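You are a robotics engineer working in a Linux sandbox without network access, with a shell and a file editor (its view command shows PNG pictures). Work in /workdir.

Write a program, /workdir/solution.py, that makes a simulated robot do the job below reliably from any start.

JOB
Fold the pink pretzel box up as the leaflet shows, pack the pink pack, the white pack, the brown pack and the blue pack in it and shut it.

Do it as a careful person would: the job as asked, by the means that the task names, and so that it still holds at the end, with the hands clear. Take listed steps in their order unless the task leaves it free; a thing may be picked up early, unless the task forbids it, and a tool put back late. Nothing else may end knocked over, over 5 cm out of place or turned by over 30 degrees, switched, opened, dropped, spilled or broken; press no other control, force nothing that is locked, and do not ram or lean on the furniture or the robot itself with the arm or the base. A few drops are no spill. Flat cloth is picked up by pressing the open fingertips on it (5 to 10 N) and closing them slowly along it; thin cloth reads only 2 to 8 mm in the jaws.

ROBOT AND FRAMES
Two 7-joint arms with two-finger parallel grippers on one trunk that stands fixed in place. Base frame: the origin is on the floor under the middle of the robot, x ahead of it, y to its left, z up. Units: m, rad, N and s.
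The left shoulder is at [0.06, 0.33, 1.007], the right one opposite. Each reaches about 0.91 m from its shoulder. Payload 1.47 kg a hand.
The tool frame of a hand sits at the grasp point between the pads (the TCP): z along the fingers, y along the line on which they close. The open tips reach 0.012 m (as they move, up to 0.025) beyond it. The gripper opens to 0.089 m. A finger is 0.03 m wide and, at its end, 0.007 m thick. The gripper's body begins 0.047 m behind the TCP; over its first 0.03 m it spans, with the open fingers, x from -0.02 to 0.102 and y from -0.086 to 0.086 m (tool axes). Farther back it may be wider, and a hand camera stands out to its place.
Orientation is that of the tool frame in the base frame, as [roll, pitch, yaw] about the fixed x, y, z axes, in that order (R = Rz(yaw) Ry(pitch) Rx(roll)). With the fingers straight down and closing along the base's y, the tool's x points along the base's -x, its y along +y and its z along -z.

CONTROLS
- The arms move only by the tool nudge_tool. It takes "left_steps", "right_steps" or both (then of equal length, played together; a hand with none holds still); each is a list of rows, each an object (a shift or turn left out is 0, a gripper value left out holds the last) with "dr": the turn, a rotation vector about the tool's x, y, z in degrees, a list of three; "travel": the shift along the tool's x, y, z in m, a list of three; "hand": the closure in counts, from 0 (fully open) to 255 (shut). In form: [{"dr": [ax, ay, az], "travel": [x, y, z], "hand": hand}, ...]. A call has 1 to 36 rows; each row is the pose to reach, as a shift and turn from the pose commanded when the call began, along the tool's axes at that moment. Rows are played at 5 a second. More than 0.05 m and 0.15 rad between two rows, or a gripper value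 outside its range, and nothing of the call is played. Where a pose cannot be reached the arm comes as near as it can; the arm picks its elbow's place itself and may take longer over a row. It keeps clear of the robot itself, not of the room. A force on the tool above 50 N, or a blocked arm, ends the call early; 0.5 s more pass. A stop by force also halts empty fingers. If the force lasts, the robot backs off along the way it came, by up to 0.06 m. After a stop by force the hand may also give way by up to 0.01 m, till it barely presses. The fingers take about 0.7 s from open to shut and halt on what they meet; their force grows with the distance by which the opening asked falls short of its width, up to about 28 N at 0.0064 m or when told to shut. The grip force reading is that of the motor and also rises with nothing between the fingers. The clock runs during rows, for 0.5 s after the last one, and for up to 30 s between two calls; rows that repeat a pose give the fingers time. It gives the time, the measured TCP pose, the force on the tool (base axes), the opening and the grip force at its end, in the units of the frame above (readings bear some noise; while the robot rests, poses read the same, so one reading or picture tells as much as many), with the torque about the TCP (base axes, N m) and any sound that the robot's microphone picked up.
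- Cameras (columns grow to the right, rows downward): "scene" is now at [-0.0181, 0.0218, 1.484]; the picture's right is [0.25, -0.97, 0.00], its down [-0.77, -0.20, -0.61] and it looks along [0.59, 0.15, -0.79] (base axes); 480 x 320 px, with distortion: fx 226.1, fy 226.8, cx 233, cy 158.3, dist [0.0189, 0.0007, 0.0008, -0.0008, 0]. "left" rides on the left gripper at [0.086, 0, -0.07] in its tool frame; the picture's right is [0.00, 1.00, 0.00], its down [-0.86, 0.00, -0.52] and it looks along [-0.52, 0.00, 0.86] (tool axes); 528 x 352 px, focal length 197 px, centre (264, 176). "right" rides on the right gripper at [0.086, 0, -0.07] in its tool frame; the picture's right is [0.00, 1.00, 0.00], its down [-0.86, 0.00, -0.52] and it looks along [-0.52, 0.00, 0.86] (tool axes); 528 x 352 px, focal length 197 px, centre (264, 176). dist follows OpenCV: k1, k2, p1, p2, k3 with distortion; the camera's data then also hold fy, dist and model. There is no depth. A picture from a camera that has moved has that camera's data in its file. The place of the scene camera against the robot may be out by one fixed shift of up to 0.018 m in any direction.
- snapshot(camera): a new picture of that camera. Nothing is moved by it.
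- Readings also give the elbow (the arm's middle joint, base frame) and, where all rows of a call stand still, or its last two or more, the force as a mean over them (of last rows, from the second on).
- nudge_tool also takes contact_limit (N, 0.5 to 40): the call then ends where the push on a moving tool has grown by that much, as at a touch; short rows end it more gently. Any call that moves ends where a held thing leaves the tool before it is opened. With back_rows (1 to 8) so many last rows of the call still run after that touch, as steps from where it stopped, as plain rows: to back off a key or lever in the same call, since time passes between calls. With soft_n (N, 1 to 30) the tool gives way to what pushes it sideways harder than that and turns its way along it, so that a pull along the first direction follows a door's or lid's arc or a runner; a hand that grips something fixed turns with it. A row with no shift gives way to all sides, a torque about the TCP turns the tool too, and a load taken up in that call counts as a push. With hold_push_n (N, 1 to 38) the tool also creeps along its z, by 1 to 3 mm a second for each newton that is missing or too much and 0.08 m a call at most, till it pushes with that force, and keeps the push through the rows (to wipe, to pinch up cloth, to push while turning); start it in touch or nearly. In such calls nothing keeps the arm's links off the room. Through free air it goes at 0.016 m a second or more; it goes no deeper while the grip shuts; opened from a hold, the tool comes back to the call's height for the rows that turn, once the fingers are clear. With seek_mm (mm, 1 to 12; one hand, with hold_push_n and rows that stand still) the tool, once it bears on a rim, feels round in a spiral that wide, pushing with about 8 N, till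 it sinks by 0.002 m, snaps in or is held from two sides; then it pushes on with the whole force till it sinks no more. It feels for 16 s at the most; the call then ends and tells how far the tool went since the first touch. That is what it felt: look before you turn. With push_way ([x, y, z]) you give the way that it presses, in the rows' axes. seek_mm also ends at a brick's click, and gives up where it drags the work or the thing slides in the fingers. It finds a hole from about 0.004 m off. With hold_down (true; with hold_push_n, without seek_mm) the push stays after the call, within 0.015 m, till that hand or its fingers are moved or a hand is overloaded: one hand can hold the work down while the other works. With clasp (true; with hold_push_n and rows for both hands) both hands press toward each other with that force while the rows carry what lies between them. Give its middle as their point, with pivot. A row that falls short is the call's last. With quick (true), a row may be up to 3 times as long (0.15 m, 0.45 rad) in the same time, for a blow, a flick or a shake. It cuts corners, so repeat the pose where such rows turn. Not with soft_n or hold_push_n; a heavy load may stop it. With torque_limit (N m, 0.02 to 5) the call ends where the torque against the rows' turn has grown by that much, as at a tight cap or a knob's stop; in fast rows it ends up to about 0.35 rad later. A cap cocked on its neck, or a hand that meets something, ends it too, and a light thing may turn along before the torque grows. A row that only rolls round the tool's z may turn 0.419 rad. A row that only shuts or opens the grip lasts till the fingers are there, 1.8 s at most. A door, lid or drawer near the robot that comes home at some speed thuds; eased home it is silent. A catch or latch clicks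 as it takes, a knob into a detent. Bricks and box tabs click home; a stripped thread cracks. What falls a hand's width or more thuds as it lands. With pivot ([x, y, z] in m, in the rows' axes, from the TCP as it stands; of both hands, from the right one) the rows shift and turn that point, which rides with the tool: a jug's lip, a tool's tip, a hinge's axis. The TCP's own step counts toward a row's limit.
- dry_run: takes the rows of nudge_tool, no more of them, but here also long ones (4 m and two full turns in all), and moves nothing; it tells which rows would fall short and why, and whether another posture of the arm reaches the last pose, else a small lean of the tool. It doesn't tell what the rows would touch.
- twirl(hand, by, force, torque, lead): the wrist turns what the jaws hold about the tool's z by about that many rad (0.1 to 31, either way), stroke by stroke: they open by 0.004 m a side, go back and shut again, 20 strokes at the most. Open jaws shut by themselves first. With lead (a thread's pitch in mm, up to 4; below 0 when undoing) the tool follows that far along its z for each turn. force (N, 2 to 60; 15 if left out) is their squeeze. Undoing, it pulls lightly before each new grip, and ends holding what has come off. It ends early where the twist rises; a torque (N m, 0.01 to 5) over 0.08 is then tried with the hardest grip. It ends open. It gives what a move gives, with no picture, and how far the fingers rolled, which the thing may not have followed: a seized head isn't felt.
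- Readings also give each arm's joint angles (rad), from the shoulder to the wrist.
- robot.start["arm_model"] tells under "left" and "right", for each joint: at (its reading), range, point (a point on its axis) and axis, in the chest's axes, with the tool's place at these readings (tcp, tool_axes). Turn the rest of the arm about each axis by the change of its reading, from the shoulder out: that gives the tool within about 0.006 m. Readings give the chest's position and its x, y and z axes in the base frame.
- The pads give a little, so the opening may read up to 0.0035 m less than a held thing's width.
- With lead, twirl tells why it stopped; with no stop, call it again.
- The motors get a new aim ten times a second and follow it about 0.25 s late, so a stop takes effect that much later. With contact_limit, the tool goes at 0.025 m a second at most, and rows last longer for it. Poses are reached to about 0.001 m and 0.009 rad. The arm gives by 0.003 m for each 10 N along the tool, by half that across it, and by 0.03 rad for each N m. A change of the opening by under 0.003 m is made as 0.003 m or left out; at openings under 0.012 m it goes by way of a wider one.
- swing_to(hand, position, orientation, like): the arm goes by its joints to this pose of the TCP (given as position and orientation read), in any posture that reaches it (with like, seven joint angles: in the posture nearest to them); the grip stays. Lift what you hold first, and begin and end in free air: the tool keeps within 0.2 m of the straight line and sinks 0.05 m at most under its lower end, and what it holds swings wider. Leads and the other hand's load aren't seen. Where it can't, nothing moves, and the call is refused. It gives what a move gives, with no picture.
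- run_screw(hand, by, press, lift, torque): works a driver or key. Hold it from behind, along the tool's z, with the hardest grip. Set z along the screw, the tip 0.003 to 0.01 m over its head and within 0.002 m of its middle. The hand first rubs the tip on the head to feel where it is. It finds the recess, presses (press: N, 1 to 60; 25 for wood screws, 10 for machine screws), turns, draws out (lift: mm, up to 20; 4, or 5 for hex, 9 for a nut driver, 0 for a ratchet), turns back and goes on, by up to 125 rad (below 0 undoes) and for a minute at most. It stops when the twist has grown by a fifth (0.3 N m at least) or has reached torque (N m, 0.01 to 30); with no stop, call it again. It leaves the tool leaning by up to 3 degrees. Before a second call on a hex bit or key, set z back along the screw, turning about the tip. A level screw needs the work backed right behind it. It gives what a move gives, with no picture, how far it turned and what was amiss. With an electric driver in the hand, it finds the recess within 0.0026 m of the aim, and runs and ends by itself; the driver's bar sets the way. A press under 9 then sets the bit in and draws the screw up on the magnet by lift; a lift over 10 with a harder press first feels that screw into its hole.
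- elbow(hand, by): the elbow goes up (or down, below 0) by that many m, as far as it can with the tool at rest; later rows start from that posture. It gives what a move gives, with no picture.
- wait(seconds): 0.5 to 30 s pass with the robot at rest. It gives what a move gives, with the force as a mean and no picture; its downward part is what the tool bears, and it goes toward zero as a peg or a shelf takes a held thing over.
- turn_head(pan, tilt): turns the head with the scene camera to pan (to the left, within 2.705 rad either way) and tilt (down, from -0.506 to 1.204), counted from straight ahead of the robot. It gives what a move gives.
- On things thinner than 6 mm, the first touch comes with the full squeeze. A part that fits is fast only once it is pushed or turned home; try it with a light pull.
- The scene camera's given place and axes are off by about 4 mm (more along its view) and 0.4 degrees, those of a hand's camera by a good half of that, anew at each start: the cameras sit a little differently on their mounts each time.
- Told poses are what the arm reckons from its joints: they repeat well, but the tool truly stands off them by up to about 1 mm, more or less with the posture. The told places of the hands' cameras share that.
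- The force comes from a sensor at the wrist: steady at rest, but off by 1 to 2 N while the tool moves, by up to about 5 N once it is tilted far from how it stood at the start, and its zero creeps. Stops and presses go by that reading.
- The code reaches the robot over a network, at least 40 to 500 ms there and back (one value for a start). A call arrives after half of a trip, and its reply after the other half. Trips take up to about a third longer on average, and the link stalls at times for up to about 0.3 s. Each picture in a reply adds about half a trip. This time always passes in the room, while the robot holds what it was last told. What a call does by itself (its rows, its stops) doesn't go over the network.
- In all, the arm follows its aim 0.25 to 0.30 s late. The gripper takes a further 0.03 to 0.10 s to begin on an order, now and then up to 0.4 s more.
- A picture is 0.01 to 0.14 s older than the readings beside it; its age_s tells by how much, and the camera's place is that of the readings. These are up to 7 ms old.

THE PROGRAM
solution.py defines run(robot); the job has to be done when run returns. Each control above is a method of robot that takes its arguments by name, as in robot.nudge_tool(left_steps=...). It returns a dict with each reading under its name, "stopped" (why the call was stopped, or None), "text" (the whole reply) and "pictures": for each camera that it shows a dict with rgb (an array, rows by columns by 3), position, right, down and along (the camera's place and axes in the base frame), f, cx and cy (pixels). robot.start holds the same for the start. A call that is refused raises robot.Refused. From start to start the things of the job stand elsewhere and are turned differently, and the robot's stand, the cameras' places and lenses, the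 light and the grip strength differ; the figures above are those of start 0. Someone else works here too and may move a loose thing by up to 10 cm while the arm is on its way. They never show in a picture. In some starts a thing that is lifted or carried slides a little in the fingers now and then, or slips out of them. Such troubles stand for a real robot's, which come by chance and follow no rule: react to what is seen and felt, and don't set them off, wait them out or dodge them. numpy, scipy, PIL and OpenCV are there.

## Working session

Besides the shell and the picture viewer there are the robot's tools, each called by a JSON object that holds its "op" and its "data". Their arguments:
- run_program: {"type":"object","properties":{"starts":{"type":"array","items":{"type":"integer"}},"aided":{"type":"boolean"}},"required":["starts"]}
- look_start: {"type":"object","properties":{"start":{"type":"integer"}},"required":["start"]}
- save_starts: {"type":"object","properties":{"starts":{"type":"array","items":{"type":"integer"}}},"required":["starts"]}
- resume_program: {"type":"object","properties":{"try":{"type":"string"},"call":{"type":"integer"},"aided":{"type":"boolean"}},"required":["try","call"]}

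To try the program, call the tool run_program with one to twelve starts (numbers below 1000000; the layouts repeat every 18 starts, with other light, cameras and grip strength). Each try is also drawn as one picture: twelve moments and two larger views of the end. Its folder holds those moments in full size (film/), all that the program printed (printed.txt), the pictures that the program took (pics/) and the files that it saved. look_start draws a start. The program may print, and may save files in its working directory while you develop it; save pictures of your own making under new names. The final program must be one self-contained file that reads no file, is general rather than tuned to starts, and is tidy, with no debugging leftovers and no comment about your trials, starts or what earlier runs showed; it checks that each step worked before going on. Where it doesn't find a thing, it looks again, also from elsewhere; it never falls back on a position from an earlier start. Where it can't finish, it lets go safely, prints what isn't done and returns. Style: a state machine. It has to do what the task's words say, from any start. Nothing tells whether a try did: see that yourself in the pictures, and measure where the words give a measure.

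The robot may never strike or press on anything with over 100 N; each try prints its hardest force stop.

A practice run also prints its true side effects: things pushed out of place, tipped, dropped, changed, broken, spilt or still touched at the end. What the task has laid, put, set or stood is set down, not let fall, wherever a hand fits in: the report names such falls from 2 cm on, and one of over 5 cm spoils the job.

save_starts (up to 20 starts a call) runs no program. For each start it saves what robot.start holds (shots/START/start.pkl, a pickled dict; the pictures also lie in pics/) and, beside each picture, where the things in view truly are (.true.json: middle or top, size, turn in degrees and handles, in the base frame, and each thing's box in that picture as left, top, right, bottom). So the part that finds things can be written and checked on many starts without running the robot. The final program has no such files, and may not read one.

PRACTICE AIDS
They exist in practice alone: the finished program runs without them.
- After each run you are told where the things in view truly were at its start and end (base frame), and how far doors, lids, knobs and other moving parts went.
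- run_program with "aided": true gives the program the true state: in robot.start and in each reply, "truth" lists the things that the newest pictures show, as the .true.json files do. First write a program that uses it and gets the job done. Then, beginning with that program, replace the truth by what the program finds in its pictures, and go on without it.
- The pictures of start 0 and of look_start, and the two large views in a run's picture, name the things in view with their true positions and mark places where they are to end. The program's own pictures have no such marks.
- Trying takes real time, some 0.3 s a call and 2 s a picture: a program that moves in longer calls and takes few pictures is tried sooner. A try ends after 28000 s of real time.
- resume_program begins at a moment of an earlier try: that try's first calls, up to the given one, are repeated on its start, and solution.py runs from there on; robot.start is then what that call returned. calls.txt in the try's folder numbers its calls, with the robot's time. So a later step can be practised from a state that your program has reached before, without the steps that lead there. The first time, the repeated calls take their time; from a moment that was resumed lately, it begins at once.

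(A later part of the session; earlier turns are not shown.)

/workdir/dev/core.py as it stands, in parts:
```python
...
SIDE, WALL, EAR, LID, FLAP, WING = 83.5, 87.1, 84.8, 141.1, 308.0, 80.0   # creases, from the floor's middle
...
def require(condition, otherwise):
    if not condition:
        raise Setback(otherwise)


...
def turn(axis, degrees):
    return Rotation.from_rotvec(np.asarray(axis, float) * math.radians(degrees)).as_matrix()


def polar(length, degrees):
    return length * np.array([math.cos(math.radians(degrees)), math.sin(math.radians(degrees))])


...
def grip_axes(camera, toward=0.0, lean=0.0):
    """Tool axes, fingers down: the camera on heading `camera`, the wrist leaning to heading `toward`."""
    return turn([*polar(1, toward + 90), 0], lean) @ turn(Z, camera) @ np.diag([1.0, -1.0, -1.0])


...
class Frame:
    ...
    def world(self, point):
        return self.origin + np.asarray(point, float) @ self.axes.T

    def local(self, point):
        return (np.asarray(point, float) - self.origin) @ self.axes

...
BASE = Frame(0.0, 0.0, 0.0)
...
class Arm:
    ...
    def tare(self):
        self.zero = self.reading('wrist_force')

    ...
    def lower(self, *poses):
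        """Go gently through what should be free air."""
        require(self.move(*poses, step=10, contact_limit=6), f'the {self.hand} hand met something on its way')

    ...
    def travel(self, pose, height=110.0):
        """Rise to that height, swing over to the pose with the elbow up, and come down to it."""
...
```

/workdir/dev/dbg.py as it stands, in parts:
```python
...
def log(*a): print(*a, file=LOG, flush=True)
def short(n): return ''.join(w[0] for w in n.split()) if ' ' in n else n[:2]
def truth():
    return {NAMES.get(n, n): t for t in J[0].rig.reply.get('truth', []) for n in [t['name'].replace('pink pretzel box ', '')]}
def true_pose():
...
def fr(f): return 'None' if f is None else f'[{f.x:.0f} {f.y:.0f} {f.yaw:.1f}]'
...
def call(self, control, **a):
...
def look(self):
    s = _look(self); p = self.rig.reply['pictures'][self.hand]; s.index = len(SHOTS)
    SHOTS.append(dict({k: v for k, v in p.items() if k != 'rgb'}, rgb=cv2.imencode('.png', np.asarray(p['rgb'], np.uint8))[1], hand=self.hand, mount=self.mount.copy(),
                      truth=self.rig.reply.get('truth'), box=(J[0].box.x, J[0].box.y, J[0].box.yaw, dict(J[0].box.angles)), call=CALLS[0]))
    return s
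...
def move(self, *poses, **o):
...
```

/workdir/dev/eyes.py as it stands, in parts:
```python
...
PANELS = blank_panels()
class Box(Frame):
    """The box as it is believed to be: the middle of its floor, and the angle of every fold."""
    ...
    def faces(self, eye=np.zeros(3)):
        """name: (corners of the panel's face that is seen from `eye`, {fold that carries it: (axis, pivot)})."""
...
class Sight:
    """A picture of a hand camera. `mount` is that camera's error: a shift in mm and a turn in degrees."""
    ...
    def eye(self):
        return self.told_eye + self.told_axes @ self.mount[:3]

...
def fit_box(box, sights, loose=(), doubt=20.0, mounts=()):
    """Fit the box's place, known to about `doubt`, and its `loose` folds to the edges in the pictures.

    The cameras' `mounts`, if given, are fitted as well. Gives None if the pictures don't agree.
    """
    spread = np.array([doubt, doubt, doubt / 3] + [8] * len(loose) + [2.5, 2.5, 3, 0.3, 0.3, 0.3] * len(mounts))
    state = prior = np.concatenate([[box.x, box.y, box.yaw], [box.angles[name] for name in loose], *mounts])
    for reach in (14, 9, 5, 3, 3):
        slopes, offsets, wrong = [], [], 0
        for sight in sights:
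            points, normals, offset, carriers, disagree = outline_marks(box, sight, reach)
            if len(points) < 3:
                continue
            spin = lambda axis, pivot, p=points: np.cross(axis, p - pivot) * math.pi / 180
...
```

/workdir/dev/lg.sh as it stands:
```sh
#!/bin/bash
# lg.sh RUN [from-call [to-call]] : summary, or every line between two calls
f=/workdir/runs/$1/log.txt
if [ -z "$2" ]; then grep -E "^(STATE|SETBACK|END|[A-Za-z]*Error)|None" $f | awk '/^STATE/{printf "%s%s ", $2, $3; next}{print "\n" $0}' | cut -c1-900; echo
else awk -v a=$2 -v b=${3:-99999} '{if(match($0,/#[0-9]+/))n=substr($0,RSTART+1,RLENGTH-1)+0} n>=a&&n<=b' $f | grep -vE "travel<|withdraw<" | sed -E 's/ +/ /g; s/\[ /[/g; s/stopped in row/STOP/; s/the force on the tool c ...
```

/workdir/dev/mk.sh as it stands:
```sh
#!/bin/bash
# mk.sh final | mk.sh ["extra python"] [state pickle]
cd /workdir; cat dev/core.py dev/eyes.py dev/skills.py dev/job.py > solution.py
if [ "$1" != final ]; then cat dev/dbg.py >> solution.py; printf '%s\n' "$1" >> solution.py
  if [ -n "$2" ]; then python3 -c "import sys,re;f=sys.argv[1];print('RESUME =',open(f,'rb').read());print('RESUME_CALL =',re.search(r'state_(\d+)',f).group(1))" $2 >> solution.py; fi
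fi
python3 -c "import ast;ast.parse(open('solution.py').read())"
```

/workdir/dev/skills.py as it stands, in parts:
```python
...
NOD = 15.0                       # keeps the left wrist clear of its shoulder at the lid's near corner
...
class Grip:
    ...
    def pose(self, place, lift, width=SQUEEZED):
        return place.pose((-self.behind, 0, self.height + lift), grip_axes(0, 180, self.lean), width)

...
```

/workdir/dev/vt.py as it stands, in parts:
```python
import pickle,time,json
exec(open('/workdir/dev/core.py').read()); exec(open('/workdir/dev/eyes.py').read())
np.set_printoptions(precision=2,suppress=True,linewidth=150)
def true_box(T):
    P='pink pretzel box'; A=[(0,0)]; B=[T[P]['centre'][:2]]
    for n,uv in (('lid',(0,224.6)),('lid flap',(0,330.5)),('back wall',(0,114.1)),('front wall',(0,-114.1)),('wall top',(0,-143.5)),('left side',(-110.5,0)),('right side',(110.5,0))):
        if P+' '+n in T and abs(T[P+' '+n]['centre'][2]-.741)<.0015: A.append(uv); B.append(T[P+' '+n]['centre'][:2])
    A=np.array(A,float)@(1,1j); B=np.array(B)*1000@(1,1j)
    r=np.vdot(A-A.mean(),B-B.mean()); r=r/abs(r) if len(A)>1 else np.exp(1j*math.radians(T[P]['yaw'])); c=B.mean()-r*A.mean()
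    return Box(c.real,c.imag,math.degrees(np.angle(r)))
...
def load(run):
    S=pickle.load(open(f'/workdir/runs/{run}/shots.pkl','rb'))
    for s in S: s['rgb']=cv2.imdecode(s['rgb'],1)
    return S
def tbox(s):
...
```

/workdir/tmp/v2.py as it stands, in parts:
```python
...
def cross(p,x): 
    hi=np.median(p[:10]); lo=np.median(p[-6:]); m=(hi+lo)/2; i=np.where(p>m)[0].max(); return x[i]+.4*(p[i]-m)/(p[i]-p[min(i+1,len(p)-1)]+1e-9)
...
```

```bash
cd /workdir && grep -E "FIT|STATE|SETBACK|table" runs/077_start4/log.txt | cut -c1-200 | head -62; dev/lg.sh 077_start4 430 456
```

```text
STATE survey #0 t0
  FIT [0, 1] [500 188 -10.5] [302, 317] err [-1.6 -0.2] -0.0  
  FIT [0, 1, 2, 3, 4] [502 189 -11.0] [770, 776] err [0.  0.5] -0.6  
  table 295.0 558.0 {'white': '[665 -210 110.0]', 'pink': '[418 -145 20.0]', 'brown': '[608 -58 80.0]', 'blue': '[558 -175 20.0]'} [ 1.1 -2.6 -0.5 -0.1 -0.2  0.8] [-1.1  0.7  0.7 -0.2 -0.2  0.9]
STATE clear #13 t26
STATE clear #25 t50
STATE clear #38 t73
STATE clear #51 t97
STATE clear #64 t123
STATE align #64 t123
  FIT [13] [499 190 -11.1] [145, 145] err [-3.5  0.9] -1.1  
  FIT [14] [387 87 -15.7] [131, 131] err [-3.6  0.7] -1.1  
  FIT [15] [384 94 -16.2] [143, 144] err [-3.  1.] -0.8  
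STATE fold_sides #97 t183
  FIT [16] [383 93 -16.2] [144, 145] err [-3.1  0.7] -0.7  
  FIT [17] [383 93 -16.2] [144, 145] err [-3.4  0.6] -0.7  
  FIT [18] [382 92 -16.3] [144, 145] err [-3.4  0.5] -1.0  
  FIT [19] [386 91 -16.1] [98, 100] err [1.8 0.4] -0.8 fs=76(75) 
  FIT [20] [386 89 -16.0] [89, 95] err [ 1.3 -2. ] -0.3 fs=74(75) ns=76(76) 
STATE fold_ears #127 t245
  FIT [21] [383 92 -16.3] [130, 132] err [-2.4  0.5] -0.6 fs=65(64) fbe=89(87) ns=62(64) nbe=52(84) 
  FIT [22] [383 92 -16.3] [149, 150] err [-2.5  0.6] -0.6 fs=65(64) fbe=90(87) ns=61(63) nbe=85(89) 
  FIT [24] [383 90 -16.3] [119, 119] err [-1.1 -1.3] -0.7 fs=64 fbe=90 ns=63 nbe=89 
  FIT [25] [383 90 -16.3] [118, 119] err [-1.1 -1.4] -0.7 fs=64(64) fbe=90(87) ns=63(63) nbe=90(89) 
  FIT [26] [383 91 -16.3] [117, 119] err [-1.4 -1.5] -0.7 fs=64(64) fbe=90(87) ns=63(63) nbe=89(89) 
  FIT [27] [383 91 -16.3] [132, 132] err [-1.1 -1. ] -0.7 fs=61(61) fbe=90(87) ffe=85(83) ns=64(63) nbe=89(89) nfe=84(85) 
STATE raise_front #179 t347
  FIT [28] [384 92 -16.2] [113, 116] err [-0.7  0.1] -0.6 fw=48(46) wt=-1(1) fs=62(62) fbe=90(87) ffe=87(83) ns=63(63) nbe=91(89) nfe=85(85) 
STATE lock_front #187 t365
  FIT [31] [384 92 -16.2] [132, 133] err [-0.3 -0.5] -0.6 fw=48(45) wt=-2(1) fs=76 fbe=90 ffe=88(83) ns=76 nbe=91 nfe=85(85) 
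  FIT [32] [384 91 -16.2] [99, 99] err [-0.2 -0.5] -0.6 fw=49(45) wt=-3(1) fs=76(75) fbe=90(87) ffe=88(83) ns=76(76) nbe=91(89) nfe=86 
  FIT [33] [384 91 -16.1] [92, 93] err [-0.3 -0.8] -0.6 fw=48 wt=-4(1) fs=91(92) fbe=90(86) ffe=88 ns=93(92) nbe=91(89) nfe=86 
STATE align #238 t453
  FIT [35] [381 90 -16.6] [130, 130] err [-3.6  0.7] -0.7 fbe=90 nbe=92 
  FIT [36] [432 -20 16.7] [132, 134] err [-3.3  0.1] -0.8 fbe=90 nbe=93(89) 
STATE raise_back #250 t478
  FIT [37] [431 -20 16.7] [132, 133] err [-3.4  0.1] -0.8 fbe=90 nbe=95(89) 
  FIT [39] [433 -20 15.7] [131, 132] err [-3.  -0.1] -0.9 fbe=90 nbe=91(95) 
  FIT [40] [433 -20 15.7] [131, 132] err [-3.  -0.2] -1.0 fbe=89(87) nbe=93(95) 
  FIT [41] [432 -21 15.7] [131, 132] err [-3.2  0.1] -0.8 fbe=89(87) nbe=94(95) 
STATE fold_wings #294 t573
  FIT [43] [433 -20 15.4] [128, 128] err [-2.6 -0.1] -0.6 bw=3 li=22(25) fl=34(33) fbe=89 nbe=96 
  FIT [44] [433 -20 15.6] [90, 91] err [-2.1 -0. ] -0.7 bw=3(1) li=23(25) fl=34(33) fbe=89(87) nbe=96(95) 
  FIT [45] [433 -21 15.6] [89, 89] err [-2.5 -0.3] -0.7 bw=2(-0) li=-1(0) fl=32(33) fbe=89(87) nbe=96(95) 
  FIT [46] [434 -20 15.6] [110, 111] err [-1.3  1.1] -0.6 fl=32(33) fbe=89(87) fw=88(90) nbe=96(95) 
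  FIT [47] [435 -22 15.5] [104, 105] err [-1.1 -1.8] -0.7 fl=30(33) fbe=89(87) fw=89(90) nbe=96(95) nw=92(91) 
  FIT [48] [433 -22 15.7] [30, 30] err [-2.6 -0.4] -0.5 fl=88(88) fbe=89(87) fw=89(90) nbe=96(95) nw=92(91) 
STATE fill #344 t679
  FIT [53] [431 -23 15.1] [72, 73] err [-4.  -1.2] -1.2 fl=88(88) fbe=89(87) fw=89 nbe=97(95) nw=89 
STATE fill #367 t720
  FIT [58] [432 -23 15.2] [64, 66] err [-3.8 -1.3] -1.1 fl=88(88) fbe=89(87) fw=89 nbe=96(95) nw=89 
STATE fill #390 t759
  FIT [63] [431 -23 15.0] [63, 64] err [-4.2 -1.3] -1.2 fl=88(88) fbe=89(87) fw=89 nbe=97(95) nw=88 
STATE fill #413 t800
  FIT [68] [431 -23 15.1] [69, 69] err [-4.  -1.3] -1.1 fl=88(88) fbe=89(87) fw=89 nbe=96(95) nw=89 
STATE shut #430 t827
  FIT [70] [432 -22 15.3] [66, 67] err [-3.8 -1.1] -0.9 fl=88(88) fbe=89(87) fw=89 nbe=96(95) nw=90 
  FIT [71] [431 -23 15.0] [71, 71] err [-4.2 -1.5] -1.3 fl=88(88) fbe=89 fw=89(90) nbe=97 nw=88 
  FIT [72] [431 -23 15.0] [71, 72] err [-4.1 -1.4] -1.3 fl=88(88) fbe=89 fw=89(90) nbe=98 nw=88 
SETBACK shut the lid caught on something
STATE survey #456 t874
  FIT [73, 74] None [] err  [440 -38 15.0] 
STATE shut #430 t827
 FIT [70] [432 -22 15.3] [66, 67] err [-3.8 -1.1] -0.9 fl=88(88) fbe=89(87) fw=89 nbe=96(95) nw=90 
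 #432 t829 r move<travel [4.3 47.9 109.8] F[0.2 0. 0.5] w64.3 
 #433 t831 r pin<shut [0. -95.2 109.9] F[0. 0.4 0.1] w64.3 
 #434 t833 r move<travel [0. -93.4 102. ] F[-0.1 0.2 0.3] w88.8 
 FIT [71] [431 -23 15.0] [71, 71] err [-4.2 -1.5] -1.3 fl=88(88) fbe=89 fw=89(90) nbe=97 nw=88 
 #436 t834 r move<apply [0.5 -94.7 76.2] F[0.2 0.3 0.1] w88.8 
 #437 t836 r move<lower [0.5 -95.1 59.5] F[-0. -0.1 0.2] w88.8 
 #438 t838 r move<press [0.5 -94.2 52.4] F[-2.5 -0.6 6.2] w89.2 
 #439 t839 r move<settle_on [-1.2 -94.7 52.3] F[1. 1. 5.] w89.2 
 #440 t842 r move<press [-1.3 -94.6 51.8] F[-2.2 0.2 13.2] w89.5 
 #441 t843 r move<settle_on [-1.5 -94.7 51.8] F[0.1 0.2 10.5] w89.5 
 #442 t844 r move<press [-1.5 -94.7 51.8] F[0.3 0.2 10.5] w89.5 
 FIT [72] [431 -23 15.0] [71, 72] err [-4.1 -1.4] -1.3 fl=88(88) fbe=89 fw=89(90) nbe=98 nw=88 
 #444 t847 l swing_lid_over<shut [-71.8 334.5 110.2] F[0.2 0.1 -0.2] w88.3 
 #445 t849 l move<travel [-68.9 341.5 31.6] F[0.4 0.2 -0.1] w0.0 
 #446 t851 l move<lower [-71.5 330.6 -17.6] F[0.2 -0.1 0.1] w0.0 
 #447 t852 l move<swing_lid_over [-72.3 310.3 -17.1] F[0. 0.1 0. ] w0.0 
 #448 t858 l move<swing_lid_over [-29.9 141.5 162.5] F[0.1 0.2 -0.1] w0.0 li=39 
 #449 t864 l move<swing_lid_over [-0.1 94.6 49.7] F[0.3 0.8 -0.4] w0.0 bw=89 fbe=90 li=25 
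 #450 t865 l move<swing_lid_over [0.5 87.1 65.4] F[0.3 7.4 0.5] w0.0 fbe=95 
 #451 t866 l move<swing_lid_over [1.5 84.4 69.3] F[0.1 15.2 3.3] w0.0 nbe=110 fbe=109 
SETBACK shut the lid caught on something
 #452 t868 r move<open_up [-1.8 -100.6 51.6] F[-1.7 -9.3 12.7] w89.5 
 #453 t870 r move<withdraw [-1.7 -101. 75.7] F[-0.3 0.1 0. ] w88.8 bw=82 nbe=95 fbe=89 
 #454 t871 r move<withdraw [-1.9 -101. 149.9] F[-0.2 -0.1 -0.1] w88.8 li=28 
 #455 t873 l move<withdraw [0.9 76.5 95. ] F[-0.3 0.1 0. ] w0.0 bw=76 
 #456 t874 l move<withdraw [0.6 77.2 149.8] F[-0.1 0.1 0. ] w0.0 bw=71 
STATE survey #456 t874
```

```bash
cd /workdir && for r in 077_start0 077_start2 077_start5; do echo == $r; grep -E "FIT|STATE|table" runs/$r/log.txt | cut -c1-140 | awk 'NR<=5 || /STATE shut/{p=1} NR<=5||s{print} /STATE shut/{s=1}'; done; dev/lg.sh 077_start0 436 470
```

```text
== 077_start0
STATE survey #0 t0
  FIT [0, 1] [529 301 -10.7] [275, 282] err [ 0.5 -3. ] -0.3  
  FIT [0, 1, 2, 3, 4] [529 303 -10.5] [725, 728] err [-0.1 -0.8] 0.1  
  table 397.0 655.0 {'blue': '[457 -45 30.0]', 'pink': '[572 52 150.0]', 'brown': '[720 142 20.0]', 'white': '[582 -62 80.0]'} [-1.9  0.1 -1
STATE clear #13 t27
  FIT [71] [529 18 18.3] [60, 60] err [0.  0.5] 0.2 fl=88(89) fbe=91(93) fw=92 nbe=95(92) nw=91 
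  FIT [72] [529 19 18.4] [64, 66] err [0.4 0.8] 0.3 fl=88(89) fbe=91 fw=92(92) nbe=96 nw=91 
  FIT [73] [529 19 18.2] [69, 70] err [0.3 0.5] 0.1 fl=88(89) fbe=91 fw=92(92) nbe=97 nw=91 
== 077_start2
STATE survey #0 t0
  FIT [0, 1] [469 175 18.0] [286, 320] err [-4.9  2.5] 0.3  
  FIT [0, 1, 2, 3, 4] [473 175 17.8] [785, 791] err [-1.7  1.2] 0.2  
  table 346.0 557.0 {'brown': '[648 -45 170.0]', 'white': '[434 -158 170.0]', 'blue': '[621 -170 170.0]', 'pink': '[478 -75 0.0]'} [-2.3 -2.
STATE clear #13 t23
  FIT [67] [480 5 18.2] [64, 64] err [-0.6  1.1] 0.3 fl=88(86) fbe=90(89) fw=90 nbe=96(90) nw=88 
  FIT [68] [480 5 18.2] [71, 72] err [-0.8  1.2] 0.4 fl=88(86) fbe=90 fw=90(90) nbe=96 nw=88 
  FIT [69] [480 4 18.1] [70, 70] err [-0.9  0.8] 0.1 fl=88(86) fbe=90 fw=90(90) nbe=97 nw=88 
== 077_start5
STATE survey #0 t0
  FIT [0, 1] [558 173 -6.2] [275, 323] err [-0.5  3.3] -0.3  
  FIT [0, 1, 2, 3, 4] [558 169 -6.1] [748, 773] err [ 0.  -0.1] -0.2  
  table 397.0 557.0 {'white': '[554 -145 50.0]', 'brown': '[682 -52 170.0]', 'blue': '[784 -78 40.0]', 'pink': '[460 -15 170.0]'} [ 0.3 -1. 
STATE clear #13 t24
  FIT [69] [529 19 17.2] [62, 63] err [-0.7  0.4] -0.2 fl=92(88) fbe=90(91) fw=89 nbe=95(90) nw=89 
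  FIT [70] [529 19 17.2] [72, 73] err [-0.7  0.3] -0.2 fl=92(88) fbe=90 fw=89(89) nbe=96 nw=89 
  FIT [71] [529 19 17.2] [72, 73] err [-0.7  0.4] -0.2 fl=92(88) fbe=90 fw=89(89) nbe=96 nw=89 
STATE shut #436 t857
 FIT [71] [529 18 18.3] [60, 60] err [0. 0.5] 0.2 fl=88(89) fbe=91(93) fw=92 nbe=95(92) nw=91 
 #438 t860 r move<travel [2.1 46.5 109.3] F[-0.1 0.3 0.3] w62.3 
 #439 t862 r pin<shut [0.5 -94.5 110.8] F[0.1 0.3 0.1] w62.3 
 #440 t863 r move<travel [-0.1 -93.4 102.1] F[-0.1 0.3 0.3] w88.5 
 FIT [72] [529 19 18.4] [64, 66] err [0.4 0.8] 0.3 fl=88(89) fbe=91 fw=92(92) nbe=96 nw=91 
 #442 t865 r move<apply [-0.2 -94.4 76.2] F[0.1 0.2 0.2] w88.5 
 #443 t867 r move<lower [-0.1 -94.6 60.2] F[0. 0.1 0.1] w88.5 
 #444 t869 r move<press [0.5 -94.4 54.1] F[-3.1 -0.4 6.6] w89.3 
 #445 t870 r move<settle_on [-1.5 -94.9 54. ] F[1.5 0.4 3.6] w89.3 
 #446 t873 r move<press [-1.3 -94.7 53.5] F[-1.9 -0.4 12. ] w89.3 
 #447 t874 r move<settle_on [-1.8 -94.9 53.5] F[-0.9 -0.1 11.1] w89.7 
 #448 t876 r move<press [-2.1 -95. 53.1] F[0.9 0.3 10.8] w89.7 
 FIT [73] [529 19 18.2] [69, 70] err [0.3 0.5] 0.1 fl=88(89) fbe=91 fw=92(92) nbe=97 nw=91 
 #450 t878 l swing_lid_over<shut [-71.7 333.8 110.2] F[0.9 0.5 0.3] w88.9 
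 #451 t880 l move<travel [-68.8 340.4 31.5] F[1. 0.2 0.7] w4.6 
 #452 t882 l move<lower [-72.7 329.5 -17.8] F[-0.2 0.2 -0.6] w0.0 
 #453 t884 l move<swing_lid_over [-72.2 310.1 -17.2] F[-0.5 0.5 -0.3] w0.0 
 #454 t890 l move<swing_lid_over [-30.2 141.7 162.5] F[0. 0.4 -0.5] w0.0 li=40 
 #455 t895 l move<swing_lid_over [-0.1 94.3 49.1] F[0.3 1.3 -0.6] w0.0 bw=87 li=25 
 #456 t896 l move<swing_lid_over [0.2 83.2 67.4] F[-0.1 1. 0. ] w0.0 li=30 
 #457 t898 l move<swing_lid_over [0.2 76.3 69.3] F[-0.8 0.9 0.1] w0.0 bw=90 li=40 
 #458 t899 l move<swing_lid_over [0.2 65.1 72.9] F[-0.6 0.3 0.3] w0.0 li=52 
 #459 t901 l move<swing_lid_over [-0.2 46.9 76. ] F[-0.7 -0.2 0.2] w0.0 li=62 
 #460 t902 l move<swing_lid_over [0.4 30.8 76.9] F[-0.7 -0.1 0.8] w0.0 li=69 fl=96 
 #461 t904 l move<swing_lid_over [-0.1 19.7 74.5] F[-0.6 0.2 0.2] w0.0 fl=100 li=74 
 #462 t905 l move<swing_lid_over [0.2 13.4 69.6] F[-0.2 -0. 0.1] w0.0 li=79 
 #463 t909 r move<shut [-4.9 -205.2 125. ] F[-0.1 0.1 0.1] w88.5 fl=97 
 #464 t912 l move<press_lid_home [-0.3 -55.2 67.3] F[-0.9 -0.2 -0.3] w0.0 li=85 
 #465 t915 l move<press [0.5 -55.6 50.3] F[-2.2 3.3 8.7] w0.0 fl=89 li=92 
 #466 t917 l move<withdraw [0.9 -55.6 75.6] F[0.3 -0.2 -0.3] w0.0 li=88 
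 #467 t918 l move<withdraw [0.7 -55.8 110.5] F[-0.2 -0.2 0. ] w0.0 
 #468 t921 l stand_by<shut [10.4 289.3 164.9] F[-0.1 -0.4 -0.2] w0.0 
 #470 t924 r stand_by<shut [10.1 -190.1 165.1] F[-0.3 -0.1 0.3] w88.5 
 READ [75] lid 88.0 88.5
END 924.2 []
```

```bash
cd /workdir && cat > /tmp/x.py <<'EOF'
MAX_FAILS=0
def allang(rig, tag):
    p = rig.call('snapshot', camera='scene')['pictures']['scene']; cv2.imwrite(f'sc_{tag}.png', np.asarray(p['rgb'], np.uint8)[..., ::-1])
    log('   ALL', tag, fr(true_pose()), ' '.join(f"{short(n)}={t['now']:.1f}" for n, t in truth().items() if 'now' in t and n in PANELS))
def swing_lid_over(arm, box):
    at = lambda u, v, z, lean=35.0: box.pose((u, v, z), grip_axes(0, 90, lean) @ turn(Y, NOD * u / 72))
    def behind_lid(u, wall, lid, along, lean):
        return at(u, *(WALL, 0) + polar(54, wall) + polar(along, wall + lid) + polar(6, wall + lid - 90), lean)
    allang(arm.rig, 'a')
    arm.travel(at(-72, FLAP + 26, 22))
    arm.tare()
    arm.lower(at(-72, FLAP + 22, -17))
    arm.move(at(-72, FLAP + 2, -17), step=8)
    arm.move(*[behind_lid(*state) for state in
               ((-72, 0, 10, 160, 35), (-68, 5, 25, 152, 35), (-60, 15, 45, 148, 40), (-30, 25, 65, 140, 40))], step=12)
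    allang(arm.rig, 'b')
    arm.move(at(0, 135, 60), at(0, 128, 22), step=10); allang(arm.rig, 'c')
    arm.move(at(0, 108, 24), at(0, 94.5, 32), at(0, 94, 50), step=10); allang(arm.rig, 'd')
    for i, state in enumerate(((42, 12, 35), (52, 18, 32), (62, 28, 28), (69, 45, 22), (74, 60, 16), (78, 70, 12), (83, 75, 8))):
        arm.move(behind_lid(0, 90, *state), step=6); allang(arm.rig, i)
        if np.linalg.norm(arm.force) > 12: arm.look(); arm.rig.right.look()
        require(np.linalg.norm(arm.force) < 12, 'the lid caught on something')
EOF
dev/mk.sh "$(cat /tmp/x.py)" runs/077_start4/state_430_shut.pkl; ls runs | tail -3
```

```text
077_start2
077_start4
077_start5
```

{"op": "resume_program", "data": {"try": "077_start4", "call": 430, "aided": true}}

```text
start 4: the program ran to its end; ended at 901 s after 47 calls; force stops 0; side effects: none; picture: runs/078_start4/film.png
truly, at the start (base frame, m): pink pretzel box middle [0.502, 0.188, 0.741], turned -10.0 degrees; pink pack middle [0.423, -0.148, 0.75], turned 108.0 degrees; pink pretzel box inside top [0.502, 0.19, 0.742], turned -10.0 degrees; white pack middle [0.672, -0.209, 0.75], turned -157.0 degrees; brown pack middle [0.612, -0.057, 0.75], turned -7.0 degrees; blue pack middle [0.563, -0.175, 0.75], turned -71.0 degrees; pink pretzel box left side middle [0.393, 0.208, 0.741], turned to -0.0 degrees (shut 90.0, open 0.0); pink pretzel box left front ear middle [0.373, 0.096, 0.741], turned to -0.0 degrees (shut 90.0, open 0.0); pink pretzel box front wall middle [0.482, 0.076, 0.741], turned to -0.0 degrees (shut 90.0, open 0.0); pink pretzel box wall top middle [0.476, 0.047, 0.741], turned to -0.0 degrees (shut 90.0, open 0.0); pink pretzel box inner wall middle [0.471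, 0.019, 0.741], turned to -0.0 degrees (shut 90.0, open 0.0); pink pretzel box left back ear middle [0.414, 0.32, 0.741], turned to 0.0 degrees (shut 90.0, open 0.0); pink pretzel box back wall middle [0.523, 0.301, 0.741], turned to -0.0 degrees (shut 90.0, open 0.0); pink pretzel box right side middle [0.611, 0.168, 0.741], turned to -0.0 degrees (shut 90.0, open 0.0); pink pretzel box right front ear middle [0.59, 0.056, 0.741], turned to -0.0 degrees (shut 90.0, open 0.0); white tray middle [0.51, -0.34, 0.75], turned -90.0 degrees
truly, at the end (base frame, m): pink pretzel box middle [0.435, -0.021, 0.741], turned 16.0 degrees; pink pretzel box wall top middle [0.459, -0.103, 0.795], turned to 85.4 degrees (shut 90.0, open 0.0); pink pretzel box lid flap middle [0.457, -0.096, 0.781], turned to 90.0 degrees (shut 90.0, open 0.0); pink pretzel box front wall middle [0.46, -0.105, 0.768], turned to 89.5 degrees (shut 90.0, open 0.0); white tray middle [0.51, -0.34, 0.75], turned -90.0 degrees; pink pretzel box lid middle [0.434, -0.015, 0.799], turned to 89.3 degrees (shut 90.0, open 0.0); pink pretzel box right lid wing middle [0.512, 0.002, 0.778], turned to 90.0 degrees (shut 90.0, open 0.0); pink pretzel box left lid wing middle [0.359, -0.042, 0.778], turned to 91.0 degrees (shut 90.0, open 0.0); pink pretzel box right side middle [0.515, 0.002, 0.768], turned to 90.2 degrees (shut 90.0, open 0.0); pink pretzel box back wall middle [0.411, 0.064, 0.768], turned to 87.7 degrees (shut 90.0, open 0.0); pink pretzel box left side middle [0.355, -0.044, 0.768], turned to 89.6 degrees (shut 90.0, open 0.0)
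truly, parts that move: pink pretzel box left side turns from 90 (shut) to 0 (open) degrees: -0 at the start, -0 to 146.2 on the way, 89.6 at the end; pink pretzel box left front ear turns from 90 (shut) to 0 (open) degrees: -0 at the start, -15.2 to 165.1 on the way, 89.6 at the end; pink pretzel box front wall turns from 90 (shut) to 0 (open) degrees: -0 at the start, -0 to 96.8 on the way, 89.5 at the end; pink pretzel box wall top turns from 90 (shut) to 0 (open) degrees: -0 at the start, -0 to 88.3 on the way, 85.4 at the end; pink pretzel box inner wall turns from 90 (shut) to 0 (open) degrees: -0 at the start, -0 to 106.2 on the way, 93.8 at the end; pink pretzel box left back ear turns from 90 (shut) to 0 (open) degrees: 0 at the start, -15.1 to 172 on the way, 95.2 at the end; pink pretzel box back wall turns from 90 (shut) to 0 (open) degrees: -0 at the start, -3.1 to 90.5 on the way, 87.7 at the end; pink pretzel box right side turns from 90 (shut) to 0 (open) degrees: -0 at the start, -0 to 143.6 on the way, 90.2 at the end
Done.
```

```bash
cd /workdir && dev/lg.sh 078_start4 443 | cut -c1-180; sed -n '/#44[89]/p;/#45[01]/p' runs/077_start4/texts.txt | cut -c1-400
```

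```text
 #445 t848 l swing_lid_over<shut [-72.1 334.4 109.8] F[0. 0.1 0. ] w88.3 nw=91 
 #446 t849 l move<travel [-69.1 341.3 31.7] F[0.3 0.1 0.2] w0.0 
 #447 t851 l move<lower [-72.1 330.2 -17.6] F[0. 0. -0.2] w0.0 
 #448 t853 l move<swing_lid_over [-71.8 310.2 -17.4] F[-0.6 0.8 -0.1] w0.0 fl=90 
 #449 t859 l move<swing_lid_over [-29.8 142. 163. ] F[0.1 0.2 -0.2] w0.0 li=39 
 ALL b [435 -21 16.2] wt=85.4 fw=89.5 iw=93.8 fl=88.2 nfe=89.6 li=38.7 ffe=89.6 nw=91.0 fw=90.0 ns=89.0
 #451 t863 l move<swing_lid_over [-0.2 128.6 21.5] F[-0.1 0.4 -0.3] w0.0 bw=50 
 ALL c [435 -21 16.0] wt=85.4 fw=89.5 iw=93.8 bw=50.3 nfe=89.6 ffe=89.6 fbe=88.0 nbe=95.1 li=41.0 nw=91.0
 #453 t866 l move<swing_lid_over [0. 94.2 50.2] F[-0.3 0.8 -0.3] w0.0 bw=89 fbe=90 li=24 
 ALL d [435 -21 16.0] wt=85.4 fw=89.7 iw=93.8 bw=89.0 nfe=89.6 nbe=95.1 ffe=89.6 fbe=89.6 li=24.4 nw=91.0
 #455 t869 l move<swing_lid_over [0.1 84.1 66.5] F[-0.3 0.3 0.7] w0.0 li=34 
 ALL 0 [435 -21 16.4] wt=85.4 fw=90.1 iw=93.8 bw=89.5 nfe=89.9 li=34.4 ffe=89.7 nbe=95.2 fbe=89.6 nw=91.0
 #457 t870 l move<swing_lid_over [0.5 77.2 69.7] F[0.1 0.7 0.1] w0.0 li=42 
 ALL 1 [435 -21 16.4] wt=85.4 fw=90.0 iw=93.8 nfe=89.8 bw=90.4 li=42.4 ffe=89.6 nbe=95.2 fbe=90.0 nw=91.0
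 #459 t873 l move<swing_lid_over [0. 65.7 72.2] F[-0.4 0.7 0.3] w0.0 li=55 
 ALL 2 [435 -21 16.4] wt=85.4 fw=90.0 iw=93.8 li=55.2 nfe=89.8 bw=90.5 ffe=89.6 fl=87.9 nbe=95.2 fbe=90.0
 #461 t875 l move<swing_lid_over [0.9 47.8 76. ] F[-0.1 0.7 0.2] w0.0 li=64 
 ALL 3 [435 -21 16.4] wt=85.4 fw=89.6 iw=93.8 li=64.0 fl=87.9 nfe=89.6 ffe=89.6 bw=90.5 nbe=95.2 fbe=90.0
 #463 t877 l move<swing_lid_over [0.5 30.9 75.9] F[0.1 0.3 0. ] w0.0 fl=96 li=71 
 ALL 4 [435 -21 16.4] wt=85.4 fl=95.8 li=70.4 fw=90.0 iw=93.8 nfe=89.7 ffe=89.6 bw=90.4 nw=91.0 nbe=95.2
 #465 t878 l move<swing_lid_over [0.7 19.6 75. ] F[-0.2 -0. 0.3] w0.0 li=75 
 ALL 5 [435 -21 16.4] wt=85.4 fl=98.1 li=74.6 fw=90.0 iw=93.8 nfe=89.8 ffe=89.6 nw=91.0 bw=90.4 fw=90.0
 #467 t880 l move<swing_lid_over [0.3 13.5 69.2] F[-0.5 0.1 0.2] w0.0 li=80 
 ALL 6 [435 -21 16.4] wt=85.4 fl=97.1 li=79.8 fw=90.1 iw=93.8 nfe=89.9 ffe=89.7 nw=91.0 bw=90.4 fw=90.0
 #469 t884 r move<shut [-4. -205.5 125.4] F[0.1 -0. 0.2] w88.8 
 #470 t887 l move<press_lid_home [0.5 -55. 67.9] F[-0.5 0. 0. ] w0.0 li=85 
 #471 t890 l move<press [1.1 -55.9 50.8] F[-1.8 3.4 7.8] w0.0 fl=89 li=92 
 #472 t892 l move<withdraw [1.8 -56.2 76.8] F[0.4 -0. -0.5] w0.0 
 #473 t894 l move<withdraw [1.3 -56.3 108.9] F[0.3 -0.1 -0.4] w0.0 
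 #474 t897 l stand_by<shut [10.9 289.6 165.1] F[0.3 -0.1 -0.2] w0.0 
 #476 t900 r stand_by<shut [10.5 -190.4 165.1] F[0.2 -0.1 -0.1] w88.8 
 READ [4] lid 88.0 89.3
END 900.1 []
#448 nudge_tool 
#449 nudge_tool 
#450 nudge_tool 
#451 nudge_tool 
```

```bash
cd /workdir && cat > /tmp/cal.py <<'EOF'
import sys
exec(open('/workdir/dev/vt.py').read())
for run in sys.argv[1:]:
    S=load(run); print(run)
    m={'left':np.zeros(6),'right':np.zeros(6)}
    T={t['name']:t for s in S[:5] for t in s['truth']}
    tb=true_box(T); print(' true',tb.x,tb.y,tb.yaw)
    for i in range(5):
        s=Sight(S[i],m[S[i]['hand']]); b=fit_box(tb,[s])
        print('  ',i,S[i]['hand'],s.eye, b and (tb.local(b.origin)[:2], round(b.yaw-tb.yaw,2), b.agreement))
    ss=[Sight(S[i],m[S[i]['hand']]) for i in range(5)]
    b=fit_box(tb,ss,doubt=0.01,mounts=(m['left'],m['right'])); print(' fixed box',m,b.agreement)
    for i in range(5):
        b=fit_box(tb,[ss[i]]); print('  ',i, b and (tb.local(b.origin)[:2], round(b.yaw-tb.yaw,2), b.agreement))
EOF
python3 /tmp/cal.py 077_start4 077_start0 077_start2 077_start5
```

```text
077_start4
 true 502.1957649132095 188.27328353257434 -10.418710590490667
   0 left [ 537.4  290.5 1147.1] (array([-0.57,  0.2 ]), np.float64(0.16), (np.int64(201), np.int64(203)))
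   1 right [ 537.3 -230.  1147.4] (array([-4.36, -1.92]), np.float64(0.22), (np.int64(115), np.int64(115)))
   2 left [ 507.3  470.4 1034.4] (array([ 1.8 , -1.13]), np.float64(0.2), (np.int64(162), np.int64(163)))
   3 left [ 469.    93.  1034.4] (array([0.93, 2.35]), np.float64(0.17), (np.int64(139), np.int64(140)))
   4 right [ 444.2  -35.  1034.8] (array([-2.62, -1.56]), np.float64(0.34), (np.int64(154), np.int64(156)))
 fixed box {'left': array([-1.25, -2.99,  0.18, -0.23,  0.13,  0.26]), 'right': array([-2.97,  1.24,  0.29,  0.04,  0.05,  0.7 ])} (np.int64(764), np.int64(774))
   0 (array([0.09, 0.18]), np.float64(-0.09), (np.int64(201), np.int64(203)))
   1 (array([-0.55,  0.91]), np.float64(-0.47), (np.int64(114), np.int64(114)))
   2 (array([ 1.06, -0.05]), np.float64(0.09), (np.int64(162), np.int64(163)))
   3 (array([0.97, 0.9 ]), np.float64(0.01), (np.int64(139), np.int64(140)))
   4 (array([-0.09, -0.6 ]), np.float64(-0.17), (np.int64(152), np.int64(154)))
077_start0
 true 529.0826413732822 303.91921455240356 -10.546825602043208
   0 left [ 537.8  290.3 1146.7] (array([ 1.09, -3.66]), np.float64(-0.06), (np.int64(198), np.int64(200)))
   1 right [ 537.7 -230.3 1146.5] (array([-1.92, -2.38]), np.float64(0.35), (np.int64(83), np.int64(83)))
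   2 left [ 536.3  582.9 1034.4] (array([ 2.2 , -0.48]), np.float64(0.09), (np.int64(157), np.int64(159)))
   3 left [ 497.   204.9 1034.8] (array([-2.68, -3.12]), np.float64(0.16), (np.int64(127), np.int64(134)))
   4 right [ 472.4  -25.7 1034.5] (array([-0.09, -0.76]), np.float64(0.19), (np.int64(144), np.int64(147)))
 fixed box {'left': array([-0.71, -0.83, -1.97, -0.23, -0.23, -0.08]), 'right': array([ 0.62,  1.17, -4.  ,  0.03,  0.07,  0.29])} (np.int64(718), np.int64(727))
   0 (array([ 0.16, -0.5 ]), np.float64(0.03), (np.int64(198), np.int64(200)))
   1 (array([-0.25, -0.39]), np.float64(0.05), (np.int64(83), np.int64(83)))
   2 (array([-0.19, -0.55]), np.float64(0.0), (np.int64(159), np.int64(160)))
   3 (array([-0.01, -1.78]), np.float64(-0.0), (np.int64(136), np.int64(136)))
   4 (array([ 0.16, -0.21]), np.float64(-0.09), (np.int64(147), np.int64(149)))
077_start2
 true 475.06722327198815 174.5014629934518 17.758132652513897
   0 left [ 537.8  290.2 1146.8] (array([-5.81,  1.18]), np.float64(0.11), (np.int64(190), np.int64(191)))
   1 right [ 537.  -230.8 1147.6] (array([-3.31,  4.46]), np.float64(-0.02), (np.int64(118), np.int64(126)))
   2 left [ 377.5  450.3 1035.1] (array([-0.96, -2.02]), np.float64(0.05), (np.int64(152), np.int64(157)))
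   3 left [ 442.2   79.4 1034.6] (array([-1.76,  5.03]), np.float64(0.18), (np.int64(135), np.int64(154)))
   4 right [ 482.   -42.9 1034.8] (array([-1.31,  0.63]), np.float64(0.27), (np.int64(139), np.int64(163)))
 fixed box {'left': array([-4.21, -0.1 , -0.1 ,  0.67,  0.36,  0.07]), 'right': array([-2.69,  0.08,  3.34,  0.35,  0.27,  0.34])} (np.int64(725), np.int64(791))
   0 (array([-0.53,  0.18]), np.float64(0.03), (np.int64(190), np.int64(191)))
   1 (array([-0.12,  1.2 ]), np.float64(-0.06), (np.int64(124), np.int64(124)))
   2 (array([-2.06,  2.66]), np.float64(-0.02), (np.int64(155), np.int64(156)))
   3 (array([-1.18, -0.26]), np.float64(0.27), (np.int64(151), np.int64(153)))
   4 (array([-0.25, -0.01]), np.float64(-0.08), (np.int64(160), np.int64(163)))
077_start5
 true 557.8294626387058 169.44824957507424 -5.907681677725302
   0 left [ 537.3  290.5 1147.2] (array([-0.88,  3.84]), np.float64(-0.43), (np.int64(200), np.int64(210)))
   1 right [ 536.9 -230.8 1147.6] (array([ 1.35, -0.28]), np.float64(-0.1), (np.int64(107), np.int64(115)))
   2 left [ 540.   457.6 1034.6] (array([-3.17, -0.39]), np.float64(-0.44), (np.int64(158), np.int64(158)))
   3 left [ 526.7   77.5 1034.4] (array([3.  , 0.17]), np.float64(-0.41), (np.int64(144), np.int64(144)))
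   4 right [ 512.2  -51.6 1034.9] (array([-0.46, -3.66]), np.float64(-0.1), (np.int64(141), np.int64(151)))
 fixed box {'left': array([-0.17, -1.3 ,  1.28, -0.13,  0.48, -0.25]), 'right': array([-0.88,  3.03,  4.38,  0.23, -0.12,  0.05])} (np.int64(750), np.int64(776))
   0 (array([0.07, 0.05]), np.float64(-0.08), (np.int64(200), np.int64(209)))
   1 (array([-0.15, -0.64]), np.float64(-0.14), (np.int64(105), np.int64(113)))
   2 (array([ 0.61, -0.1 ]), np.float64(0.05), (np.int64(158), np.int64(158)))
   3 (array([0.46, 0.27]), np.float64(0.0), (np.int64(145), np.int64(146)))
   4 (array([ 0.13, -0.33]), np.float64(-0.09), (np.int64(142), np.int64(150)))
```

```bash
cd /workdir && cat > /tmp/cov.py <<'EOF'
exec(open('/workdir/dev/vt.py').read())
CAM=np.array([[0,1,0],[-.86,0,-.52],[-.52,0,.86]]).T
CAM=np.linalg.svd(CAM); CAM=CAM[0]@CAM[2]
def pts(box):
    P=[];W=[]
    F=[c for c,_ in box.faces().values()]
    for c in F:
        for a,b in zip(c,np.roll(c,-1,0)):
            n=int(np.linalg.norm(b-a)/7)
            for k in range(n):
                p=a+(b-a)*(k+1)/(n+1); w=(b-a)/np.linalg.norm(b-a); nn=np.cross(w,Z)
                ins=[any(cv2.pointPolygonTest(f[:,:2].astype(np.float32),tuple(map(float,(p+s*4*nn)[:2])),False)>=0 for f in F) for s in (1,-1)]
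                if sum(ins)==1: P.append(p);W.append(w)
    return np.array(P),np.array(W)
box=Box(520,190,-10); P0,W0=pts(box)
def jac(pose):
    tip,R,_=pose; tcp=tip-R[:,2]*12; eye=tcp+R@np.array([86,0,-70.]); ax=R@CAM
    pr=lambda p:(lambda l:197*l[...,:2]/np.maximum(l[...,2:],5))((p-eye)@ax)
    px=pr(P0); ok=(abs(px[:,0])<255)&(px[:,1]>-170)&(px[:,1]<120)
    P,W=P0[ok],W0[ok]; n=(pr(P+W)-pr(P))[:,::-1]*(1,-1); n/=np.linalg.norm(n,axis=1,keepdims=True)
    spin=lambda a,c:np.cross(a,P-c)*math.pi/180
    M=[X+0*P,Y+0*P,spin(Z,box.origin)]+[0*P-a for a in ax.T]+[-spin(a,eye) for a in ax.T]
    return ((pr(P+np.array(M))-pr(P))*n).sum(-1).T
def ev(views,tight=1,nt=.6,nr=.1,model=False):
    Js=[(h,jac(p)) for h,p in views]; N=len(Js)
    rows=[]
    for i,(h,J) in enumerate(Js):
        A=np.zeros((len(J),15+6*N)); A[:,:3]=J[:,:3]; A[:,3+6*h:9+6*h]=J[:,3:]; A[:,15+6*i:21+6*i]=J[:,3:]; rows.append(A)
    A=np.vstack(rows); sp=np.r_[20,20,7,np.tile([2.5,2.5,3,.3,.3,.3],2)/tight]; nn=np.tile([nt]*3+[nr]*3,N)
    if model: K=np.linalg.solve(A.T@A+np.diag(np.r_[sp,nn*3]**-2.),A.T)[:15]
    else: K=np.linalg.solve(A[:,:15].T@A[:,:15]+np.diag(sp**-2.),A[:,:15].T)
    E=K@A-np.eye(15,15+6*N); true=np.r_[0,0,0,np.tile([2,2,2.8,.25,.25,.25],2),nn]
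    C=E@np.diag(true**2)@E.T+K@K.T*.3**2
    out=[]
    for h,p in ((0,box.pose((10,290,165),grip_axes(0))),(1,box.pose((10,-190,165),grip_axes(0)))):
        J=jac(p); G=np.linalg.pinv(J[:,:3])@J[:,3:]; c=C[3+6*h:9+6*h,3+6*h:9+6*h]
        out.append(np.sqrt(np.diag(G@c@G.T)))
    return np.concatenate(out)
B=lambda v,hd,z=200,u=-30: BASE.pose((*box.world((u,v,0))[:2],z),grip_axes(hd))
s=[(0,BASE.pose((500,290,285),grip_axes(0,180,25))),(1,BASE.pose((500,-230,285),grip_axes(0,180,25)))]
sets={'none':[],'now':s+[(0,B(200,90)),(0,B(-10,-90)),(1,B(-140,-90))],
 'same place':s+[(0,B(60,90)),(0,B(140,-90)),(1,B(-140,-90))],
 'plus standby':s+[(0,B(200,90)),(0,B(-10,-90)),(0,B(290,0,165,10)),(1,B(-140,-90)),(1,B(-190,0,165,10))],
 'A':s+[(0,B(290,0,165,10)),(0,B(60,90)),(0,B(140,-90)),(0,B(-100,0,165)),(1,B(-140,-90)),(1,B(-190,0,165,10))],
 'B':s+[(0,B(290,0,165,10)),(0,B(0,90,165)),(0,B(0,-90,165)),(0,B(-100,0,165)),(1,B(-140,-90)),(1,B(-190,0,165,10))],
 'C':s+[(0,B(290,0,165,10)),(0,B(0,90,165)),(0,B(0,-90,165)),(1,B(-140,-90)),(1,B(-190,0,165,10))],
 'D':s+[(0,B(290,0,165,10)),(0,B(0,90,165)),(0,B(0,-90,165)),(1,B(-60,-90,165)),(1,B(-60,90,165))],
 'E':s+[(0,B(290,-90,165)),(0,B(-20,90,165)),(0,B(-20,-90,165)),(1,B(-120,90,165)),(1,B(-120,-90,165))],
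 'F':s+[(0,B(250,-90,165)),(0,B(250,90,165)),(0,B(-20,90,165)),(0,B(-20,-90,165)),(1,B(-120,90,165)),(1,B(-120,-90,165))],
}
for n,v in sets.items():
    if not v: v=s; print(n,ev(v,1000)); continue
    print(f'{n:13}',ev(v),ev(v,3),ev(v,model=True))
EOF
python3 /tmp/cov.py
```

```text
none [2.85 2.41 0.32 2.69 2.45 0.25]
now           [1.16 0.68 0.21 0.72 0.93 0.18] [1.   0.6  0.17 0.7  0.86 0.15] [0.97 0.61 0.16 0.89 0.85 0.15]
same place    [1.04 0.66 0.2  0.72 0.92 0.18] [0.94 0.6  0.17 0.7  0.85 0.15] [0.93 0.63 0.16 0.9  0.85 0.15]
plus standby  [0.97 0.53 0.18 0.6  0.66 0.15] [0.9  0.51 0.16 0.6  0.65 0.13] [0.79 0.54 0.14 0.71 0.69 0.13]
A             [0.85 0.53 0.15 0.59 0.65 0.14] [0.81 0.51 0.14 0.58 0.64 0.13] [0.73 0.51 0.13 0.71 0.68 0.13]
B             [0.83 0.52 0.16 0.59 0.66 0.15] [0.8  0.5  0.15 0.58 0.64 0.13] [0.73 0.5  0.13 0.7  0.68 0.13]
C             [0.86 0.54 0.18 0.59 0.66 0.16] [0.82 0.52 0.16 0.59 0.65 0.14] [0.75 0.54 0.14 0.71 0.69 0.14]
D             [0.83 0.54 0.17 0.59 0.59 0.14] [0.79 0.52 0.15 0.58 0.57 0.13] [0.74 0.52 0.14 0.65 0.61 0.13]
E             [0.91 0.64 0.16 0.58 0.59 0.13] [0.85 0.58 0.14 0.57 0.57 0.12] [0.78 0.56 0.14 0.65 0.61 0.13]
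F             [0.8  0.47 0.15 0.58 0.59 0.12] [0.75 0.45 0.14 0.57 0.56 0.12] [0.72 0.44 0.12 0.65 0.61 0.12]
```

```bash
cd /workdir && cat > /tmp/cal2.py <<'EOF'
import sys,glob,os,re
src=open('/workdir/dev/vt.py').read(); exec(src)
eyes=open('/workdir/dev/eyes.py').read()
runs=[]
for f in sorted(glob.glob('/workdir/runs/0[5-9]*/log.txt')):
    t=open(f).read()
    if t.startswith('STATE survey #0') and 'FIT [0, 1, 2, 3, 4]' in t and 'STATE fold_sides' in t and os.path.exists(f.replace('log.txt','shots.pkl')): runs.append((f.split('/')[-2],t))
seen={}
for r,t in runs: seen[r.split('_')[1]]=(r,t)
data=[]
for r,t in seen.values():
    S=load(r); idx=[int(m) for m in re.findall(r'FIT \[(\d+)\] \[',t)]
    data.append((r,S,idx))
print([d[0] for d in data])
for name,k in (('none',1e3),('now',1),('x2',2),('x4',4),('x8',8)):
    exec(eyes.replace("[2.5, 2.5, 3, 0.3, 0.3, 0.3] * len(mounts)",f"list(np.array([2.5, 2.5, 3, 0.3, 0.3, 0.3])/{k}) * len(mounts)"))
    allE=[];line=[]
    for r,S,idx in data:
        m={'left':np.zeros(6),'right':np.zeros(6)}
        tb=true_box({t['name']:t for s in S[:5] for t in s['truth']})
        fit_box(tb,[Sight(S[i],m[S[i]['hand']]) for i in range(5)],mounts=(m['left'],m['right']))
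        E=[]
        for i in idx[::2][:14]:
            t=tbox(S[i])
            if t is None: continue
            b=fit_box(t,[Sight(S[i],m[S[i]['hand']])])
            if b and b.agreement[0]>80: E.append([*t.local(b.origin)[:2],b.yaw-t.yaw])
        E=np.array(E); allE.append(E); line.append(np.sqrt((E**2).mean(0)))
    print(name,np.sqrt((np.vstack(allE)**2).mean(0)),' '.join(f'{a:.1f}/{b:.1f}/{c:.1f}' for a,b,c in line))
EOF
python3 /tmp/cal2.py
```

```text
['077_start0', '067_start1', '063_start3', '077_start5', '067_start10', '067_start11', '067_start6', '077_start2', '077_start4']
none [2.28 1.93 0.34] 1.0/1.8/0.3 2.6/1.1/0.3 1.0/2.3/0.2 2.3/2.6/0.4 3.2/2.5/0.2 2.1/1.8/0.4 1.8/1.4/0.6 4.3/0.6/0.4 1.4/1.8/0.2
now [1.21 1.04 0.32] 0.5/0.8/0.2 0.9/0.9/0.2 0.8/1.6/0.2 0.6/0.9/0.2 0.5/1.1/0.2 0.5/1.1/0.2 1.3/0.5/0.2 1.6/1.2/0.2 2.5/1.0/0.7
x2 [1.   1.   0.27] 0.5/0.9/0.2 0.7/0.8/0.2 0.8/1.3/0.2 0.7/0.8/0.2 0.4/1.1/0.2 0.5/1.1/0.2 1.0/0.5/0.2 1.5/1.1/0.2 1.8/1.1/0.6
x4 [0.8  1.06 0.21] 0.5/1.3/0.2 0.7/0.7/0.2 0.8/1.3/0.2 0.9/0.8/0.2 0.4/1.2/0.2 0.5/1.2/0.2 0.7/0.3/0.2 1.5/1.0/0.2 0.7/1.3/0.2
x8 [0.91 1.09 0.23] 0.6/0.7/0.2 0.8/0.6/0.2 0.7/1.4/0.2 1.2/0.9/0.3 0.7/1.4/0.2 0.8/1.4/0.2 0.6/0.5/0.3 1.7/0.9/0.3 0.5/1.4/0.1
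```

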